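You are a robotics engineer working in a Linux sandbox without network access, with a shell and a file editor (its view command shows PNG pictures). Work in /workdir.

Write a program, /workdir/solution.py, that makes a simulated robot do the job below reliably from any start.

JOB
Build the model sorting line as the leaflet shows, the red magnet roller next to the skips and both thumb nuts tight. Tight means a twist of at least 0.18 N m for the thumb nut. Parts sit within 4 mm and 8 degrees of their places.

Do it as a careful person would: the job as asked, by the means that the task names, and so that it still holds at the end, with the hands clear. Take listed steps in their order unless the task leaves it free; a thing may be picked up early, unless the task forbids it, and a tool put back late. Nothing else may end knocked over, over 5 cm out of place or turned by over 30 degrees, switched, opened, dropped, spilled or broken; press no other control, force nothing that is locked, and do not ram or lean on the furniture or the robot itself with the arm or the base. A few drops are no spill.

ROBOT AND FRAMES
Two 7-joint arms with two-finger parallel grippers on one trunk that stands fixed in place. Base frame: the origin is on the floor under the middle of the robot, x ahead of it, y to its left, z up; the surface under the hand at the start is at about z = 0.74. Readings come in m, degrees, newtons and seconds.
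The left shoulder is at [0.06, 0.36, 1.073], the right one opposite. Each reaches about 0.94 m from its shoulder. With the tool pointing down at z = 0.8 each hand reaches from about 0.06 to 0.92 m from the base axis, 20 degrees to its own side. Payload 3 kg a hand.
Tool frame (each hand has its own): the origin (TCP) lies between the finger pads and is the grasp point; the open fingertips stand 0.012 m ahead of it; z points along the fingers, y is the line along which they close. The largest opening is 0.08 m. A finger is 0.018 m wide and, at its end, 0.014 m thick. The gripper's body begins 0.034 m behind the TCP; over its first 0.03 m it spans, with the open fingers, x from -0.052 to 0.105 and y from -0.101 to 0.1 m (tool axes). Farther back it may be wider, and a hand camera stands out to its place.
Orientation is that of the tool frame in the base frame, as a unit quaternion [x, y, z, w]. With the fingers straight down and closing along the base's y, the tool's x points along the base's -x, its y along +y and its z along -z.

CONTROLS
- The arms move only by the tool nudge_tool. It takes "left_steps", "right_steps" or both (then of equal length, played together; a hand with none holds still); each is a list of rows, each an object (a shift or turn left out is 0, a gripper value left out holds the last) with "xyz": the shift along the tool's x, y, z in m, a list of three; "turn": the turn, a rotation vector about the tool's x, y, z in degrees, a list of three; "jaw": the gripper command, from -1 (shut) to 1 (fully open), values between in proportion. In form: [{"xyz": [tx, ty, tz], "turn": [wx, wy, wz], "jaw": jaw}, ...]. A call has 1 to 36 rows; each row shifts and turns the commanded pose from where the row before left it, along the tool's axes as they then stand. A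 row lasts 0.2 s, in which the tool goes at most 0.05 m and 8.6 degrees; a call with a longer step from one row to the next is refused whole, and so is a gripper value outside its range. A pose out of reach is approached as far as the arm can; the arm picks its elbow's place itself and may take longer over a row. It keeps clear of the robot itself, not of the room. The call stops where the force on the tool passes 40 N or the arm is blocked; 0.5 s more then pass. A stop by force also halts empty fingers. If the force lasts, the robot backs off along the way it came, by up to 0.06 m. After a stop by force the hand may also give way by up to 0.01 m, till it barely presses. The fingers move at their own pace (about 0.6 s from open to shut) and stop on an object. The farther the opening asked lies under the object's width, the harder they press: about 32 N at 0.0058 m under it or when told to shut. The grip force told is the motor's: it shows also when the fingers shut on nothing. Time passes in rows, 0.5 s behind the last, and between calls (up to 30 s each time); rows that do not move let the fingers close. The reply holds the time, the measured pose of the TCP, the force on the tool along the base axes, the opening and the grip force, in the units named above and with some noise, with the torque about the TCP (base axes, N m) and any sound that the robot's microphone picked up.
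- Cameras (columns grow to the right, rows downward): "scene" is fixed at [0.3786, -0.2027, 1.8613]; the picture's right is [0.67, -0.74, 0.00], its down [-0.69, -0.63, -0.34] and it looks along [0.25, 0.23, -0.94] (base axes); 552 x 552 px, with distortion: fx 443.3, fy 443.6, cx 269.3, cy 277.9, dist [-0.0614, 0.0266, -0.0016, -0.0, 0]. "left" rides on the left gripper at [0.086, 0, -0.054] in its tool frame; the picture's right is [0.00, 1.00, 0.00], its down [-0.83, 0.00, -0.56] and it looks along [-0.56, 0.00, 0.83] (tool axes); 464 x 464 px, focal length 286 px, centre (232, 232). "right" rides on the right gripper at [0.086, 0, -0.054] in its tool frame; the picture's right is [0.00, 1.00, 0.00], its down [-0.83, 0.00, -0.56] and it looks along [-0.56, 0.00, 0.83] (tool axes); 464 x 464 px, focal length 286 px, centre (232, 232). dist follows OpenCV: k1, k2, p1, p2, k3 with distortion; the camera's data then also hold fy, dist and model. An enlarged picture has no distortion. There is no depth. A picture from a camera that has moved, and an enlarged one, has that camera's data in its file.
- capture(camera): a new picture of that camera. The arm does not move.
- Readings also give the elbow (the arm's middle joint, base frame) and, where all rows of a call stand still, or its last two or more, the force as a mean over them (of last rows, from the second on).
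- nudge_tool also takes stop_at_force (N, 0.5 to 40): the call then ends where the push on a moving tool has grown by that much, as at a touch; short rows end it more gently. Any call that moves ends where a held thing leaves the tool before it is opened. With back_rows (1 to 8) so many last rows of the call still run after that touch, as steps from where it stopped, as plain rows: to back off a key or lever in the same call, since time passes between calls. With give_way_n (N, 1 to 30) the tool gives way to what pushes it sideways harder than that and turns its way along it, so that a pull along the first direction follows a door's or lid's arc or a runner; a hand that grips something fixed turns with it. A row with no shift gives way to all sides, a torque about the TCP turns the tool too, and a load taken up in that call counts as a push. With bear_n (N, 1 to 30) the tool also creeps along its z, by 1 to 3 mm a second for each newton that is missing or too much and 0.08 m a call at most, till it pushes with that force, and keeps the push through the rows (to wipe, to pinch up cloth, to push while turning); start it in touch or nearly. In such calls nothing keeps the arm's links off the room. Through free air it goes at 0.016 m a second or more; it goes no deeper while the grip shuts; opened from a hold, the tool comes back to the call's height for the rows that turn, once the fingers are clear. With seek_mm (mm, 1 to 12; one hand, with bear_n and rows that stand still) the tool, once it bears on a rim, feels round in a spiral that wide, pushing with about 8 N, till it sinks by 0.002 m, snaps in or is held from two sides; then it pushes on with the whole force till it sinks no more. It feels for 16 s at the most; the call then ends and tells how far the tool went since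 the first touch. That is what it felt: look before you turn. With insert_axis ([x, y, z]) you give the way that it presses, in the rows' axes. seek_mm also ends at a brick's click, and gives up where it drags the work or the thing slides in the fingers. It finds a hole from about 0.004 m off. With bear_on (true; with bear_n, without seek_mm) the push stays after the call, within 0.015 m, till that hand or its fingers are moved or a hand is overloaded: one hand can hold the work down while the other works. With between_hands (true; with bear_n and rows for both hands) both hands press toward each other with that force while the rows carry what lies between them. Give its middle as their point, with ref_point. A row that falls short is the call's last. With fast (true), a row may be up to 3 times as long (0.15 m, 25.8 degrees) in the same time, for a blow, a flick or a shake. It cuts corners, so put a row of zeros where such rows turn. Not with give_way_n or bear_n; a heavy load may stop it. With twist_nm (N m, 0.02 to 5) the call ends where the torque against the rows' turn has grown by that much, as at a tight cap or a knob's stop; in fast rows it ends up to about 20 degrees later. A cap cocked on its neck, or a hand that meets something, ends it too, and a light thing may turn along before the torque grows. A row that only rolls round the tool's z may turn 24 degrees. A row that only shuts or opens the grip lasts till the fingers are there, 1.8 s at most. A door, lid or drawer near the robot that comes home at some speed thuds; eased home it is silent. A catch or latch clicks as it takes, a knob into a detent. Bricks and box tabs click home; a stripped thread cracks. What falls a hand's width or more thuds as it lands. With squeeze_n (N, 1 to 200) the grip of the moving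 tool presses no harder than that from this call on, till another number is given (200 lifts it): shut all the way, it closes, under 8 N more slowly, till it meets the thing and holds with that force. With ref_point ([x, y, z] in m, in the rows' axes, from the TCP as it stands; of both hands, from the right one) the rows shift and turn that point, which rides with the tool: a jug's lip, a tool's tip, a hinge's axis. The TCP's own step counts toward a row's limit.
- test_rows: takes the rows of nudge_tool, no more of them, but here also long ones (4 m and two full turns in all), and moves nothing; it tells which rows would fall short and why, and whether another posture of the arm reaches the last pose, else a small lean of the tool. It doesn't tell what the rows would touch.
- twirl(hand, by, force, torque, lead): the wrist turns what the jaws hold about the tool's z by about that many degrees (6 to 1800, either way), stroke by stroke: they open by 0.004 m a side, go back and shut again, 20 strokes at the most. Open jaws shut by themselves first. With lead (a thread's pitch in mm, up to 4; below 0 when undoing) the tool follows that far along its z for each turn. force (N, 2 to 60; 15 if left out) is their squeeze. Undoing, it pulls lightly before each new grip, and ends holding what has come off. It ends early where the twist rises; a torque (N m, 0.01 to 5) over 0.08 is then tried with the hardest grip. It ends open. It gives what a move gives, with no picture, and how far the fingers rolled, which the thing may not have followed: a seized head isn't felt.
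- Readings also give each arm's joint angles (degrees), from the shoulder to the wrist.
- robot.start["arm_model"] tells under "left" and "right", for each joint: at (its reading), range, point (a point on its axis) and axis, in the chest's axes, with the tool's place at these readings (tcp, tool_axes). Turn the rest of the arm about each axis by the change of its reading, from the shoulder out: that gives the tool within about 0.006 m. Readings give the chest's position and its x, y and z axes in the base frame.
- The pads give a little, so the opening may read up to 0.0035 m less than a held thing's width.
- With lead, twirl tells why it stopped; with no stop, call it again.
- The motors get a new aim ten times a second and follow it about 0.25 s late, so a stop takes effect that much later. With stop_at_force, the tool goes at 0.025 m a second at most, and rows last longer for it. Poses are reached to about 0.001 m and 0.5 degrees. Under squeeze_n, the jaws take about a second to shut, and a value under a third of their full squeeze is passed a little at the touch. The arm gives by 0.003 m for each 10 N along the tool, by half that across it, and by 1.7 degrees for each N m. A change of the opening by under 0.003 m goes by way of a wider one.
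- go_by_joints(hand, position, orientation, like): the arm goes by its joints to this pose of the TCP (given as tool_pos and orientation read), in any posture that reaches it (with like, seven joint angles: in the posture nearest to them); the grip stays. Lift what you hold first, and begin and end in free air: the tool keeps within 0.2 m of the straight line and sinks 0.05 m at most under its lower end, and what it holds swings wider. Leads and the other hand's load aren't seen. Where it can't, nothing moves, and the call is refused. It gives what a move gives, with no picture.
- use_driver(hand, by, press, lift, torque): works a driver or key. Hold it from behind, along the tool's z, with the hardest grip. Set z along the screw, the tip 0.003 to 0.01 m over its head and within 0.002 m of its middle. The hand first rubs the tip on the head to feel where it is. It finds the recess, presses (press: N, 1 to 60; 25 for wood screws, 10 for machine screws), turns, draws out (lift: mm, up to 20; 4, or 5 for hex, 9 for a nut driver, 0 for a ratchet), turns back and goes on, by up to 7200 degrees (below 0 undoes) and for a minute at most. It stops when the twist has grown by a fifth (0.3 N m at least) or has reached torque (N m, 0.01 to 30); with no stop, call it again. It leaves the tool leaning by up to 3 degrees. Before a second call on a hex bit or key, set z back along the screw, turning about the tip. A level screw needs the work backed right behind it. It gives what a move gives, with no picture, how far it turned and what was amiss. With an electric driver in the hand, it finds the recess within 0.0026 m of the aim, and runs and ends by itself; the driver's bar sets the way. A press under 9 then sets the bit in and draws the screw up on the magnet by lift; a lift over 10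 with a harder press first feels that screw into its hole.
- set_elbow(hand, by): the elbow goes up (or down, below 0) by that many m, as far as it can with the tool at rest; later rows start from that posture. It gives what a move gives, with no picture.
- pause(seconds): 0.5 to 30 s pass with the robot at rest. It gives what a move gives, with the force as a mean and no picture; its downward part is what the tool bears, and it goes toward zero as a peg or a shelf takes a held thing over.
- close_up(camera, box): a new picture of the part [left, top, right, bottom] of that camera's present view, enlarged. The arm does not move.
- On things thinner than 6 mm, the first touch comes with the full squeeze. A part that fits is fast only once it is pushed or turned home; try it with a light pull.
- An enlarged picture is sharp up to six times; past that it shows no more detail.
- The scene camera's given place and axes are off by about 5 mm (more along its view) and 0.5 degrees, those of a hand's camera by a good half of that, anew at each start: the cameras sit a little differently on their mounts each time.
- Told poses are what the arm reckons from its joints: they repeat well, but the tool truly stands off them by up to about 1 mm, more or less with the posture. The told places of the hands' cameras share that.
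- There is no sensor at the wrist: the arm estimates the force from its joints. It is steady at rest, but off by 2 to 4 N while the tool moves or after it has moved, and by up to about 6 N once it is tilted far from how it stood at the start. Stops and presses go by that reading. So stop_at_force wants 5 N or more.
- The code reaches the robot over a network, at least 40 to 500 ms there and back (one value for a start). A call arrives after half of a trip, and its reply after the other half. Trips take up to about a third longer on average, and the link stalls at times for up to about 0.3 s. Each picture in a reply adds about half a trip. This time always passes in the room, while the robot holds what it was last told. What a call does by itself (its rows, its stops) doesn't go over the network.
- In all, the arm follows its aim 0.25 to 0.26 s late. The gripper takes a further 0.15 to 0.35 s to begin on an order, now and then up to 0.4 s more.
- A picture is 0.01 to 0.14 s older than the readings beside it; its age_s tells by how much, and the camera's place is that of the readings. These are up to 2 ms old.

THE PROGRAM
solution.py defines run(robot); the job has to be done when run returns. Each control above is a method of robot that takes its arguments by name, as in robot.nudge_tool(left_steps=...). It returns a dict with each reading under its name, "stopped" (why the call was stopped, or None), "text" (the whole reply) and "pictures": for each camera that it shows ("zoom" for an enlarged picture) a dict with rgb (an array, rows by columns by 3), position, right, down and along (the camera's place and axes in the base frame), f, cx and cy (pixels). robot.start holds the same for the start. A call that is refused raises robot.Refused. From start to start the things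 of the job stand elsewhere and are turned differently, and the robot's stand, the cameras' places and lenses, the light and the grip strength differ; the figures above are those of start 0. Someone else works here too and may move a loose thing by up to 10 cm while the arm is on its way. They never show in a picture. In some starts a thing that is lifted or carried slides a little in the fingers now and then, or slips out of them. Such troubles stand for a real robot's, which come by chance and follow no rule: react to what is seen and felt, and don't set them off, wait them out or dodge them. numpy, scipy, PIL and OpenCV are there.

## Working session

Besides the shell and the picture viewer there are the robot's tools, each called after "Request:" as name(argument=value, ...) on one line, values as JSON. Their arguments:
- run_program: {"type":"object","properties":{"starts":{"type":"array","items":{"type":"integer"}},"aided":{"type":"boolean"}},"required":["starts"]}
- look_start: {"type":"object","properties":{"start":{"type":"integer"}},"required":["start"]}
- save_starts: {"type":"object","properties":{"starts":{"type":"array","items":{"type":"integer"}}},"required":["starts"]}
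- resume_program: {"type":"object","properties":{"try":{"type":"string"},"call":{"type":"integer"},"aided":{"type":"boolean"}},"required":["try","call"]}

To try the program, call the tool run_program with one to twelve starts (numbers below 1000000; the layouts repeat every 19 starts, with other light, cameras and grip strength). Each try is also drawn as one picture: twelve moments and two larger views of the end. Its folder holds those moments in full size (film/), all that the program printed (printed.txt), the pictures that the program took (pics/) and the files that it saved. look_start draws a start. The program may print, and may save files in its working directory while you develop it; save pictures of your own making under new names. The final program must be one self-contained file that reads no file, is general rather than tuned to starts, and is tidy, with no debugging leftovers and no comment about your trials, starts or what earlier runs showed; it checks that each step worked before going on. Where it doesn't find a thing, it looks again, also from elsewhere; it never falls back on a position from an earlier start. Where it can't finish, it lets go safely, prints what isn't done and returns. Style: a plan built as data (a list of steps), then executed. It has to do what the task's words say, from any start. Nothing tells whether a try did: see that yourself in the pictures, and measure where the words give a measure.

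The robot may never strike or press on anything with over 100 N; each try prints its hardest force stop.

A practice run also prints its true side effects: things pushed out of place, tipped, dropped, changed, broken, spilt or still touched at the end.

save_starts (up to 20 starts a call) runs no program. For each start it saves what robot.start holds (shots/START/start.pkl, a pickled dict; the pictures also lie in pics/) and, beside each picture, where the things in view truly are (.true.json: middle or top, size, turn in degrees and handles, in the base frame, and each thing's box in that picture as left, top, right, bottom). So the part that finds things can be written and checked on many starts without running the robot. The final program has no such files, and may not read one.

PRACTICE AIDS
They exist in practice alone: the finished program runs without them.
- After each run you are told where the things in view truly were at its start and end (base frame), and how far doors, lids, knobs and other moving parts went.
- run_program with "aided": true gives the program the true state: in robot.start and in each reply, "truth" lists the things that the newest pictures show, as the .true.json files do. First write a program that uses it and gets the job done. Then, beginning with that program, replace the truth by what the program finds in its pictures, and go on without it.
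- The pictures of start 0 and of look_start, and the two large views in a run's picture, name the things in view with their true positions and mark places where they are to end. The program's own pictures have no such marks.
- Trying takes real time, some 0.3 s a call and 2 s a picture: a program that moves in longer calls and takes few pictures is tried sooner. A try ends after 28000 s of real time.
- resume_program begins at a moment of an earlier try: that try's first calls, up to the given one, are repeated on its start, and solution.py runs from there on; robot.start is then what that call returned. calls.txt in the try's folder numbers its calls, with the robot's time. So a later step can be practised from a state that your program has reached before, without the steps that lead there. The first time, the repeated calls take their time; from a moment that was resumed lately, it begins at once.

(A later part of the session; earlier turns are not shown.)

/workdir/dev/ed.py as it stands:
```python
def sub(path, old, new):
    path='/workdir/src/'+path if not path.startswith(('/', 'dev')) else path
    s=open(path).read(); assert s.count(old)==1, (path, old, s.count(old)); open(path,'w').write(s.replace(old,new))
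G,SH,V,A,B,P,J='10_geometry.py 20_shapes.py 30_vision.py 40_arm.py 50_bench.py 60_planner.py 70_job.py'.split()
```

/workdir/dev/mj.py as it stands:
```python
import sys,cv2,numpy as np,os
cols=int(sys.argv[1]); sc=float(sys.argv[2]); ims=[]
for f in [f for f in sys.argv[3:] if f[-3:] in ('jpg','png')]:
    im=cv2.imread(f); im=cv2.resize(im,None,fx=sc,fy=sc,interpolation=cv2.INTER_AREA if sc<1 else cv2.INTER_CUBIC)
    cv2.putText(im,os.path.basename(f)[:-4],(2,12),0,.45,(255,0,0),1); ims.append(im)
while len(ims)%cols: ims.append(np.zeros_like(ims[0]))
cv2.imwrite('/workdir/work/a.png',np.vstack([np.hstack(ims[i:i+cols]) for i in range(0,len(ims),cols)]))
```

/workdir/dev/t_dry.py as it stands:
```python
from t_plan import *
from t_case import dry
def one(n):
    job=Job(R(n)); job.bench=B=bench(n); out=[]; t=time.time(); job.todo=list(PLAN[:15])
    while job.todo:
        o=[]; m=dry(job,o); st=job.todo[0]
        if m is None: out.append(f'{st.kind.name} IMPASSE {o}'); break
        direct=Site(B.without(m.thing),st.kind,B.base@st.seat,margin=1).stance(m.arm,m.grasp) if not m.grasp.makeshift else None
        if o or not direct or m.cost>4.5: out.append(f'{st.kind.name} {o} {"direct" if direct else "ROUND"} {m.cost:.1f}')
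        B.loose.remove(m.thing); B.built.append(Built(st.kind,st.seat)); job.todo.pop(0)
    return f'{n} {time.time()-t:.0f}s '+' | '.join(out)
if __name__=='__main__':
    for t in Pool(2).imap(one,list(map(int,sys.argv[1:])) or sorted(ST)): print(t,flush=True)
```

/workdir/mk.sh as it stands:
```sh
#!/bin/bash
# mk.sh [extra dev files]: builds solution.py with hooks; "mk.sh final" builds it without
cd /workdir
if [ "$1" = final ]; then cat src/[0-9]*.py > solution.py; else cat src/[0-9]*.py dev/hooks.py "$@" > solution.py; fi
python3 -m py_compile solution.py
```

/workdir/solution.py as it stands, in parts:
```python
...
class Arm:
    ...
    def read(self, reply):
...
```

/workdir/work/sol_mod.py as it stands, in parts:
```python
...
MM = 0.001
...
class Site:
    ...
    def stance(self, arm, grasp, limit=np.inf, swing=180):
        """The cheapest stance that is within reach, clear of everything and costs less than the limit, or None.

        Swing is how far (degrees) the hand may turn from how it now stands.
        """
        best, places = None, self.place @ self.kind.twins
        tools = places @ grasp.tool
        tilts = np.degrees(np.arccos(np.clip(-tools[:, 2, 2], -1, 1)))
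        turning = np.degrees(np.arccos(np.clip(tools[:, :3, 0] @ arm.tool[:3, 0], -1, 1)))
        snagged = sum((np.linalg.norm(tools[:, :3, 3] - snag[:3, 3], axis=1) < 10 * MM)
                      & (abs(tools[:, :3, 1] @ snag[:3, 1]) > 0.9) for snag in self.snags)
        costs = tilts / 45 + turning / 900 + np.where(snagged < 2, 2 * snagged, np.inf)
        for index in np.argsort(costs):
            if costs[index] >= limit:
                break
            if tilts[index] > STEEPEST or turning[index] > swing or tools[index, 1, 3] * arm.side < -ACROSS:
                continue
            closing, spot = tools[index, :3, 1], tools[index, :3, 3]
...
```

Request:
resume_program(try="038_start188", call=93)

```text
start 188: the program ran to its end; ended at 488 s after 102 calls; force stops 0; side effects: none; picture: runs/043_start188/film.png
truly, at the start (base frame, m): side frame middle [0.772, 0.225, 0.779], turned -90.0 degrees; pillar middle [0.815, -0.36, 0.79], turned -90.0 degrees; green skip middle [0.714, -0.291, 0.768], turned -135.0 degrees; side frame middle [0.828, 0.225, 0.779], turned -90.0 degrees; pillar middle [0.815, -0.42, 0.79], turned -90.0 degrees; yellow skip middle [0.73, -0.36, 0.768], turned -90.0 degrees; roller middle [0.675, 0.305, 0.762], turned -90.0 degrees; roller middle [0.675, 0.225, 0.762], turned -90.0 degrees; roller middle [0.675, 0.185, 0.762], turned -90.0 degrees; roller middle [0.675, 0.145, 0.762], turned -90.0 degrees; magnet roller middle [0.675, 0.265, 0.762], turned -90.0 degrees; feed chute middle [0.775, -0.089, 0.798], turned -98.0 degrees; camera bridge middle [0.899, -0.456, 0.755], turned -44.0 degrees; thumb nut middle [0.567, -0.26, 0.756], turned 35.0 degrees; thumb nut middle [0.601, -0.344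, 0.756], turned -23.0 degrees; sorting line base middle [0.65, -0.067, 0.809], turned -90.0 degrees
truly, at the end (base frame, m): side frame middle [0.617, -0.061, 0.782], turned -90.0 degrees; pillar middle [0.815, -0.36, 0.79], turned -90.0 degrees; green skip middle [0.714, -0.291, 0.768], turned -135.0 degrees; side frame middle [0.685, -0.061, 0.782], turned 90.0 degrees; pillar middle [0.815, -0.42, 0.79], turned -90.0 degrees; yellow skip middle [0.73, -0.36, 0.768], turned -90.0 degrees; roller middle [0.675, 0.304, 0.762], turned -90.0 degrees; roller middle [0.675, 0.224, 0.762], turned -90.0 degrees; roller middle [0.675, 0.184, 0.762], turned -90.0 degrees; roller middle [0.675, 0.144, 0.762], turned -90.0 degrees; magnet roller middle [0.675, 0.264, 0.762], turned -90.0 degrees; feed chute middle [0.775, -0.089, 0.798], turned -98.0 degrees; camera bridge middle [0.899, -0.456, 0.755], turned -44.0 degrees; thumb nut middle [0.567, -0.26, 0.756], turned 35.0 degrees; thumb nut middle [0.601, -0.344, 0.756], turned -23.0 degrees; orange t-shirt middle [0.654, 0.507, 0.77], its own corners (two of the hem, then the upper outer ends) [[0.686, 0.518, 0.748], [0.66, 0.525, 0.741], [0.596, 0.593, 0.741], [0.681, 0.407, 0.742]], the middle of its top edge [0.61, 0.49, 0.742], 22% lying open
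truly, parts that move: recycling station waste flap turns from 0 (shut) to 70 (open) degrees: -0 at the start, -0 to -0 on the way, -0 at the end
Setback: the fingers met something on their way down
Setback: the side frame could not go in as it was held
Setback: the side frame is not seen in the fingers
Setback: the side frame is not seen in the fingers
Setback: the side frame could not go in as it was held
Setback: the side frame does not go in
```

```bash
cd /workdir; cut -c1-200 runs/043_start188/log.txt | grep -v "move 1 calls" | head -70; python3 dev/mj.py 4 0.7 $(ls runs/043_start188/dbg/*.jpg | grep "held\|examine" | head -12)
```

```text
[0] TAKE left side frame [ 77.91 236.54   0.43] grasp [ 11.3 -54.   28. ] x [ 0. -1.  0.] z [-1.  0.  0.] cost 4.6 cpu 3 real 2 sim 0
[3] examine side frame off [ 0.34 -0.61 -0.75] 0.6 support 0.82
[5]   glide off [ 0.03 -1.55  0.27] [ 0.02 -0.05 -0.07] dF [-1.1 -0.8  3. ] 
[7]   glide off [ 4.59  0.62 10.05] [ 0.05 -0.39  0.09] dF [0.4 1.3 0.5] stopped in row 5 
[8] SETBACK the fingers met something on their way down
[8] TAKE left side frame [ 78.25 235.94   1.84] grasp [ 11.3 -54.   28. ] x [0. 1. 0.] z [-1.  0.  0.] cost 6.2 cpu 6 real 26 sim 223.2
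[11] examine side frame off [ 0.63  0.33 -0.78] 0.8 support 0.91
[13]   glide off [-0.08 -0.28 -0.05] [-0.04 -0.18  0.09] dF [-2.1  0.9 -0.1] 
[15]   glide off [-0.12  0.07  0.59] [ 0.02 -0.09 -0.  ] dF [ 0.4 -0.5 -0.4] 
[16]   shut moved [-0.    0.13  0.06  0.16  0.16 -0.02] F [ 1.8 -0.4 -0.7] opening 0.0552
[18] held side frame change(tool) [ 0.5   1.33 -0.81  7.99 -1.25  0.79] support 0.81 opening 0.0552
[18] >> put_down {'upright': True}
[18] << put_down False
[18] >> hand_over {}
[18] << hand_over False
[18] >> put_down {}
[20]   glide off [ 0.73 -0.35  4.31] [-0.15 -0.16 -0.12] dF [ 1.7 -1.3  0.1] stopped in row 11
[23] << put_down True
[23] SETBACK the side frame could not go in as it was held
[27] scan right 3.1s 2 pics +side frame [-145.09    0.29  -19.09] tilt 90
[27] TAKE left side frame [-145.09    0.29  -19.09] grasp [10.93 55.69 28.  ] x [-0.42  0.91  0.  ] z [-0.91 -0.42 -0.  ] cost 1.8 cpu 14 real 84 sim 275.9
[31] examine side frame off [ 0.53 -0.2  -1.77] 0.1 support 0.94
[33]   glide off [ 0.22 -0.1  -0.12] [ 0.08  0.08 -0.27] dF [-2.1 -0.4 -1. ] 
[37]   glide off [-0.77  0.36 -0.56] [0.24 0.15 0.04] dF [0.5 0.2 0.7] 
[38]   shut moved [-0.08  0.1  -0.18 -0.1  -0.06 -0.06] F [0.1 0.5 1. ] opening 0.0554
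[41] SETBACK the side frame is not seen in the fingers
[41] held side frame change(tool) [0. 0. 0. 0. 0. 0.] support 0.07 opening 0.0554
[41] >> put_down {'upright': True}
[41] << put_down False
[41] >> hand_over {}
[44] SETBACK the side frame is not seen in the fingers
[44] held side frame change(tool) [0. 0. 0. 0. 0. 0.] support 0.03 opening 0.0554
[44] >> put_down {}
[46]   glide off [-0.2  -0.29  7.59] [ 0.01  0.11 -0.27] dF [0.4 0.4 1.8] stopped in row 10
[49] << put_down True
[52] scan left 2.7s 2 pics +side frame [-150.98  205.66  -18.42] tilt 89
[52] TAKE right side frame [-150.98  205.66  -18.42] grasp [ 9.9 18.  28. ] x [ 0. -1.  0.] z [-1.  0.  0.] cost 0.6 cpu 28 real 166 sim 347.9
[55] examine side frame off [-0.06 -0.52 -2.45] 0.6 support 0.91
[57]   glide off [ 0.86 -0.47 -0.72] [-0.11 -0.1  -0.11] dF [ 0.8  0.9 -0.6] 
[59]   glide off [-0.24 -0.25  0.07] [-0.11 -0.1  -0.11] dF [-0.6  0.  -0.6] 
[60]   shut moved [-0.1   0.   -0.2  -0.08 -0.08 -0.  ] F [-0.6  1.9 -1.4] opening 0.0552
[62] held side frame change(tool) [-0.16 -0.02  2.04  0.02 -0.24 -0.24] support 0.95 opening 0.0552
[62] >> put_down {'upright': True}
[62] << put_down False
[62] >> hand_over {}
[64] held side frame change(tool) [ 0.99 -0.12  2.17 -0.75 -2.63  0.09] support 0.96 opening 0.0552
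[65]   cramped left [134.1, -39.6, -96.0, 141.6, -8.9, 9.2, -146.6] [ 0.46 -0.04  0.99] [ 0.   -0.69 -0.72]
[68]   glide off [ 0.66 -0.12 -0.56] [-0.06 -0.   -0.16] dF [ 2.2 -1.3  0. ] 
[70]   glide off [-0.01 -0.47 -0.7 ] [-0.06  0.04 -0.05] dF [ 0.7  1.1 -1.2] 
[71]   shut moved [ 0.    0.    0.   -0.   -0.15  0.06] F [ 1.1 -0.4  0.5] opening 0.0078
[74] << hand_over True
[74] SETBACK the side frame could not go in as it was held
[75] UNWIND left [147.7, -43.3, -110.2, 139.7, -11.1, 1.0, -148.5] [ 0.46 -0.05  0.92]
[77]   unwound [62.2, -82.4, -60.8, 139.0, -62.3, 102.6, -28.8] [-0.  0. -0.] 0.0078
[79] held side frame change(tool) [ 1.67  0.11 -1.63 -0.1   0.54  0.01] support 0.95 opening 0.0078
[80] base [ 0.49 -0.67 -0.13  0.07  0.08  0.02] support 0.85
[83]   glide off [ 0.54 -1.27 12.29] [-0.02  0.18  0.27] dF [-0.4  0.6 -1.1] stopped in row 6 
[84]   press {} [ 0.4  0.2 -0.2] [-1.1  1.6  8.3] 
[85]   press {'seek_mm': 3} [ -1.2   2.1 -10.1] [0.4 0.2 1. ] it sank and bears again, or is held from
[86]   press {} [ 0.5 -0.8  0.1] [-1.3  2.6  7.6] 
[87] SETBACK the side frame does not go in
[89] held side frame change(tool) [ 0.19 -0.   -0.79  0.14 -2.91 -0.09] support 0.95 opening 0.0078
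[90] base [ 1.64 -1.55 -0.68 -0.    0.04  0.18] support 0.87
[93]   move 2 calls off [-0.79 -0.44 -0.32] [ 0.06  0.21 -0.37]
[94]   glide off [ 0.47  0.99 12.28] [-0.18 -0.04 -0.13] dF [2.7 3.3 2.3] stopped in row 4 
[95]   press {} [ 0.1 -0.1  0. ] [-2.7  6.3  6.9] 
[96]   press {'seek_mm': 3} [-1.2  1.  -9. ] [-2.4  0.4  1.9] it sank and bears again, or is held from
[101] sight side frame off [0.18 0.72 2.67] 1.2 support 0.96
[102] END todo 0 sim 488.1 cpu 34 real 385
[102] JMAX {'right': array([ 38.1,  50.1,  33.9, 150.9,  65.6,  51.4,  83.3]), 'left': array([147.7,  82.4, 110.2, 151. ,  82.8, 102.6, 148.8])}
```

View /workdir/work/a.png

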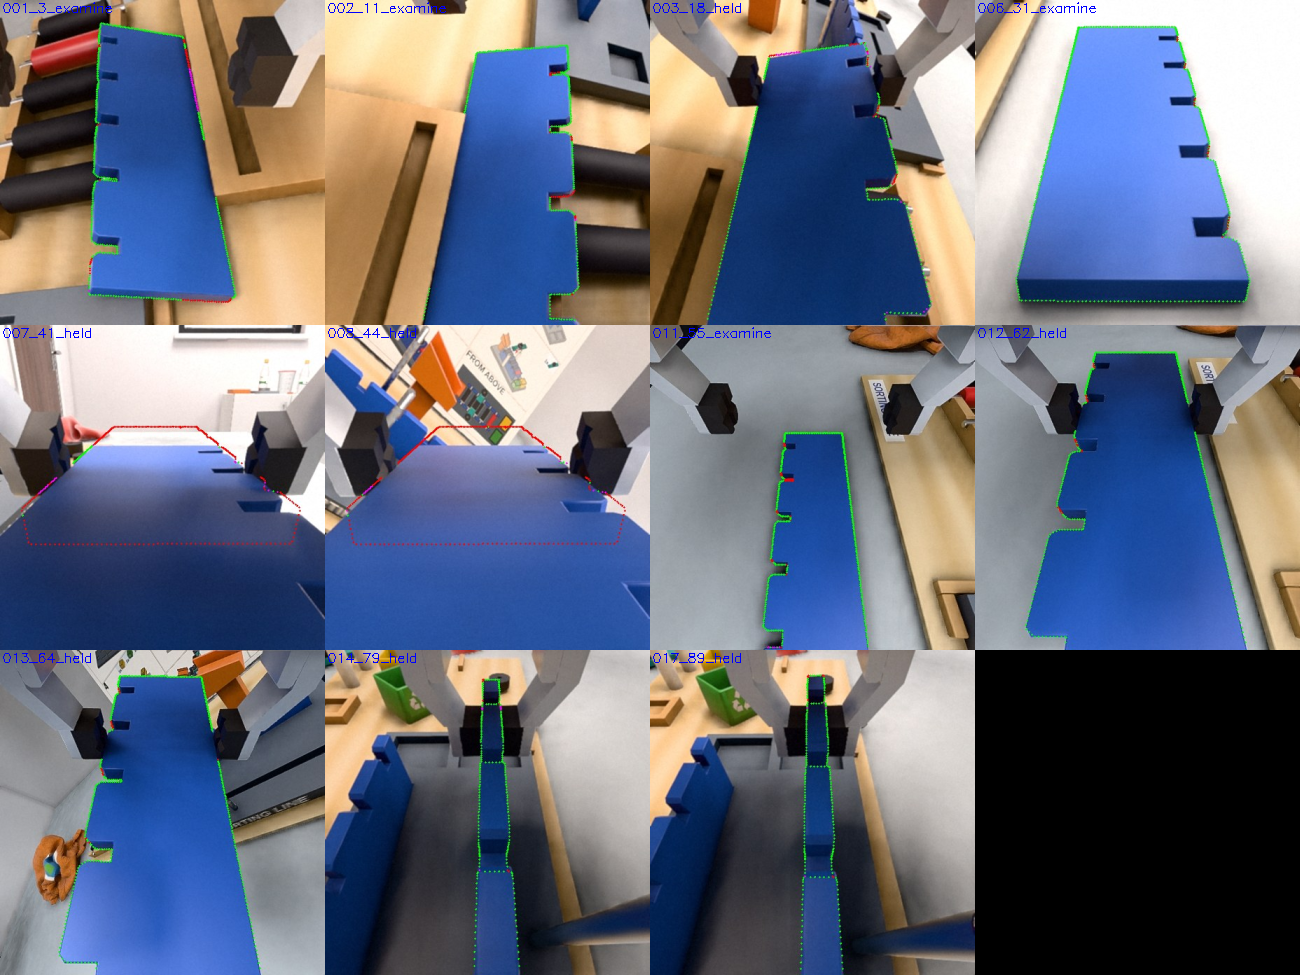

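```bash
cd /workdir; python3 - <<'E'
import sys; sys.path.insert(0,'dev')
from ed import *
sub(P, 'snag[:3, 3], axis=1) < 10 * MM)', 'snag[:3, 3], axis=1) < 13 * MM)')
E
diff -r work/src_035 src; awk 'length>120{print FILENAME": "FNR}' src/*.py; ./mk.sh; cd dev; export OMP_NUM_THREADS=1 OPENBLAS_NUM_THREADS=1; (time NOM=1 timeout 240 python3 t_dry.py 2>&1 | cut -c1-150 | tail -24)
```

```text
diff -r work/src_035/20_shapes.py src/20_shapes.py
70c70
<         ((106, 195), (193, 391), -3), ((-12, -4), (190, 393), 0), ((54, 62), (190, 393), 0),
---
>         ((106, 195), (193, 391), -4), ((-12, -4), (190, 393), 0), ((54, 62), (190, 393), 0),
76,77c76,77
< # The leaflet leans behind the board, somewhere along its far edge.
< LEAFLET_WIDTH, LEAFLET_FACE = 420, np.array([320, 0, 120]) * MM
---
> # The leaflet leans behind the board, somewhere along its far edge. Its shape takes in a margin before its foot.
> LEAFLET_WIDTH, LEAFLET_MARGIN, LEAFLET_FACE = 420, 22, np.array([320, 0, 120]) * MM
123a124,128
>     def upper_side(self, place):
>         """Where, at a pose, the direction points that would point up in the nearest way of lying."""
>         ups = np.vstack([self.twins[:, :3, :3] @ up for up in self.rests])
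>         return place[:3, :3] @ ups[np.argmax(ups @ place[2, :3])]
> 
126,127c131
<         ups = np.vstack([self.twins[:, :3, :3] @ up for up in self.rests])
<         return angle_between(ups[np.argmax(ups @ place[2, :3])], place[2, :3])
---
>         return angle_between(self.upper_side(place), Z)
192c196
<              + makeshifts([(11.3, y, 28) for y in (-54, 54)], Z, FRAME_TOP, -X, pitches=(12, 25)),
---
>              + makeshifts([(11.3, y, 28) for y in (-54, 54)], Z, FRAME_TOP, -X, pitches=(0, 12, 25)),
diff -r work/src_035/40_arm.py src/40_arm.py
170,173c170,175
<         self.move([high, back], within=3, opening=opening)
<         self.move([tool @ shift(z=-17)], within=1.2)
<         if self.glide([tool], step=4, stop_at_force=9):
<             self.glide([back, high])
---
>         self.move([high], within=3, opening=opening)
>         blocked = self.glide([back], step=8, stop_at_force=12)
>         if not blocked:
>             self.move([tool @ shift(z=-17)], within=1.2)
>         if blocked or self.glide([tool], step=4, stop_at_force=9):
>             self.glide([high] if blocked else [back, high])
diff -r work/src_035/50_bench.py src/50_bench.py
229c229,230
<         fixed = Obstacles([*self.ground(), *self.leaflet, (SLAB, self.base)])
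---
>         leaflet = [(shape, shift(LEAFLET_MARGIN * self.upset) @ at) for shape, at in self.leaflet]
>         fixed = Obstacles([*self.ground(), *leaflet, (SLAB, self.base)])
diff -r work/src_035/60_planner.py src/60_planner.py
39c39
<         snagged = sum((np.linalg.norm(tools[:, :3, 3] - snag[:3, 3], axis=1) < 10 * MM)
---
>         snagged = sum((np.linalg.norm(tools[:, :3, 3] - snag[:3, 3], axis=1) < 13 * MM)
136,138c136,142
<     """An arm, the pose of its shut fingertips on a loose part, and a step that draws it into the open; or None."""
<     def merit(step):
<         gaps = [others.clearance([(shape, pose(step * part) @ lifted(thing.place, 4))], 40 * MM) for part in (0.5, 1)]
---
>     """An arm, the pose of its shut fingertips on a loose part, and a step that draws it into the open; or None.
> 
>     A side frame that leans where there is no open ground is drawn by its raised edge onto what it leans on.
>     """
>     def merit(step, rise=4):
>         place = lifted(thing.place, rise)
>         gaps = [others.clearance([(shape, pose(step * part) @ place)], 40 * MM) for part in (0.5, 1)]
145,146c149,154
<     for step in sorted((step for step in steps if merit(step) > -np.inf), key=merit, reverse=True)[:16]:
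<         spot = thing.middle - unit(step) * 6 * MM
---
>     pulls = [(merit(step), step, -6) for step in steps]
>     if thing.kind is FRAME and FRAME.off_rest(thing.place) > 10:
>         uphill = unit(FRAME.upper_side(thing.place) * (-1, -1, 0)) * 45 * MM
>         pulls.append((min(merit(uphill, 25), 10 * MM), uphill, 18))
>     for _, step, ahead in sorted((pull for pull in pulls if pull[0] > -np.inf), key=lambda pull: -pull[0])[:16]:
>         spot = thing.middle + unit(step) * ahead * MM
diff -r work/src_035/70_job.py src/70_job.py
223,224c223,224
<             pressed = lifted(arm.tool, -1.5)
<             arm.glide([pressed, pose(step) @ pressed], step=4, stop_at_force=25)
---
>             arm.press(8)
>             arm.glide([pose(step) @ arm.tool], step=3, bear_n=8)
0 18s 
1 15s 
2 20s feed chute ['take pillar'] direct 5.0
3 13s 
4 18s 
5 14s 
6 15s 
7 14s 
8 12s 
9 12s feed chute [] ROUND 2.6
10 10s feed chute [] direct 5.6
11 11s 
12 8s camera bridge [] direct 5.1
13 15s 
14 13s 
15 7s 
16 7s 
17 10s 
18 13s yellow skip ['take pillar'] direct 1.1
real	2m8.843s
user	4m3.877s
sys	0m0.259s
```

```bash
cd /workdir && cat mk.sh && ./mk.sh final && wc -l solution.py && python3 -c "import ast;ast.parse(open('solution.py').read())" && diff work/final_037.py solution.py; ls runs | tail -3
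```

```text
#!/bin/bash
# mk.sh [extra dev files]: builds solution.py with hooks; "mk.sh final" builds it without
cd /workdir
if [ "$1" = final ]; then cat src/[0-9]*.py > solution.py; else cat src/[0-9]*.py dev/hooks.py "$@" > solution.py; fi
python3 -m py_compile solution.py
2048 solution.py
323c323
<         ((106, 195), (193, 391), -3), ((-12, -4), (190, 393), 0), ((54, 62), (190, 393), 0),
---
>         ((106, 195), (193, 391), -4), ((-12, -4), (190, 393), 0), ((54, 62), (190, 393), 0),
329,330c329,330
< # The leaflet leans behind the board, somewhere along its far edge.
< LEAFLET_WIDTH, LEAFLET_FACE = 420, np.array([320, 0, 120]) * MM
---
> # The leaflet leans behind the board, somewhere along its far edge. Its shape takes in a margin before its foot.
> LEAFLET_WIDTH, LEAFLET_MARGIN, LEAFLET_FACE = 420, 22, np.array([320, 0, 120]) * MM
376a377,381
>     def upper_side(self, place):
>         """Where, at a pose, the direction points that would point up in the nearest way of lying."""
>         ups = np.vstack([self.twins[:, :3, :3] @ up for up in self.rests])
>         return place[:3, :3] @ ups[np.argmax(ups @ place[2, :3])]
> 
379,380c384
<         ups = np.vstack([self.twins[:, :3, :3] @ up for up in self.rests])
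<         return angle_between(ups[np.argmax(ups @ place[2, :3])], place[2, :3])
---
>         return angle_between(self.upper_side(place), Z)
445c449
<              + makeshifts([(11.3, y, 28) for y in (-54, 54)], Z, FRAME_TOP, -X, pitches=(12, 25)),
---
>              + makeshifts([(11.3, y, 28) for y in (-54, 54)], Z, FRAME_TOP, -X, pitches=(0, 12, 25)),
950,953c954,959
<         self.move([high, back], within=3, opening=opening)
<         self.move([tool @ shift(z=-17)], within=1.2)
<         if self.glide([tool], step=4, stop_at_force=9):
<             self.glide([back, high])
---
>         self.move([high], within=3, opening=opening)
>         blocked = self.glide([back], step=8, stop_at_force=12)
>         if not blocked:
>             self.move([tool @ shift(z=-17)], within=1.2)
>         if blocked or self.glide([tool], step=4, stop_at_force=9):
>             self.glide([high] if blocked else [back, high])
1274c1280,1281
<         fixed = Obstacles([*self.ground(), *self.leaflet, (SLAB, self.base)])
---
>         leaflet = [(shape, shift(LEAFLET_MARGIN * self.upset) @ at) for shape, at in self.leaflet]
>         fixed = Obstacles([*self.ground(), *leaflet, (SLAB, self.base)])
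1365c1372
<         snagged = sum((np.linalg.norm(tools[:, :3, 3] - snag[:3, 3], axis=1) < 10 * MM)
---
>         snagged = sum((np.linalg.norm(tools[:, :3, 3] - snag[:3, 3], axis=1) < 13 * MM)
1462,1464c1469,1475
<     """An arm, the pose of its shut fingertips on a loose part, and a step that draws it into the open; or None."""
<     def merit(step):
<         gaps = [others.clearance([(shape, pose(step * part) @ lifted(thing.place, 4))], 40 * MM) for part in (0.5, 1)]
---
>     """An arm, the pose of its shut fingertips on a loose part, and a step that draws it into the open; or None.
> 
>     A side frame that leans where there is no open ground is drawn by its raised edge onto what it leans on.
>     """
>     def merit(step, rise=4):
>         place = lifted(thing.place, rise)
>         gaps = [others.clearance([(shape, pose(step * part) @ place)], 40 * MM) for part in (0.5, 1)]
1471,1472c1482,1487
<     for step in sorted((step for step in steps if merit(step) > -np.inf), key=merit, reverse=True)[:16]:
<         spot = thing.middle - unit(step) * 6 * MM
---
>     pulls = [(merit(step), step, -6) for step in steps]
>     if thing.kind is FRAME and FRAME.off_rest(thing.place) > 10:
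>         uphill = unit(FRAME.upper_side(thing.place) * (-1, -1, 0)) * 45 * MM
>         pulls.append((min(merit(uphill, 25), 10 * MM), uphill, 18))
>     for _, step, ahead in sorted((pull for pull in pulls if pull[0] > -np.inf), key=lambda pull: -pull[0])[:16]:
>         spot = thing.middle + unit(step) * ahead * MM
1806,1807c1821,1822
<             pressed = lifted(arm.tool, -1.5)
<             arm.glide([pressed, pose(step) @ pressed], step=4, stop_at_force=25)
---
>             arm.press(8)
>             arm.glide([pose(step) @ arm.tool], step=3, bear_n=8)
041_start176
042_start188
043_start188
```

```bash
cd /workdir && grep -n -i -E "truth|debug|open\(|pickle|imwrite|\.save|trial|start [0-9]|TODO|sleep" solution.py; awk 'length>120' solution.py | wc -l; python3 -m pyflakes solution.py 2>&1 | head; cp solution.py work/final_044.py; sed -n 1,40p solution.py
```

```text
1647:        self.todo, self.not_found = list(PLAN), 0
1804:        for other in self.todo:
1806:                self.todo.insert(0, self.todo.pop(self.todo.index(other)))
2002:        while self.todo:
2003:            step = self.todo[0]
2006:                self.todo, self.setbacks, self.tried = self.todo[1:], [], []
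2047:    for step in job.todo:
0
python3.13: No module named pyflakes
"""Builds the model sorting line.

Each part is found by fitting its shape to the hand cameras' pictures, taken with a grasp that
suits both where it lies and where it goes, measured again in the fingers, and set into its
place under a force limit. The order of work is the leaflet's, listed in PLAN.
"""

import contextlib
import copy
import functools
import itertools
from typing import NamedTuple

import cv2
import numpy as np
from scipy.spatial import ConvexHull
from scipy.spatial.transform import Rotation

# ---------------------------------------------------------------------------
# Geometry
# ---------------------------------------------------------------------------

MM = 0.001
X, Y, Z = np.eye(3)


def pose(position=(0, 0, 0), rotation=None):
    """A rigid motion as a 4 x 4 matrix."""
    result = np.eye(4)
    result[:3, 3] = position
    if rotation is not None:
        result[:3, :3] = rotation
    return result


def shift(x=0.0, y=0.0, z=0.0):
    """A translation given in mm."""
    return pose(np.array([x, y, z]) * MM)
```

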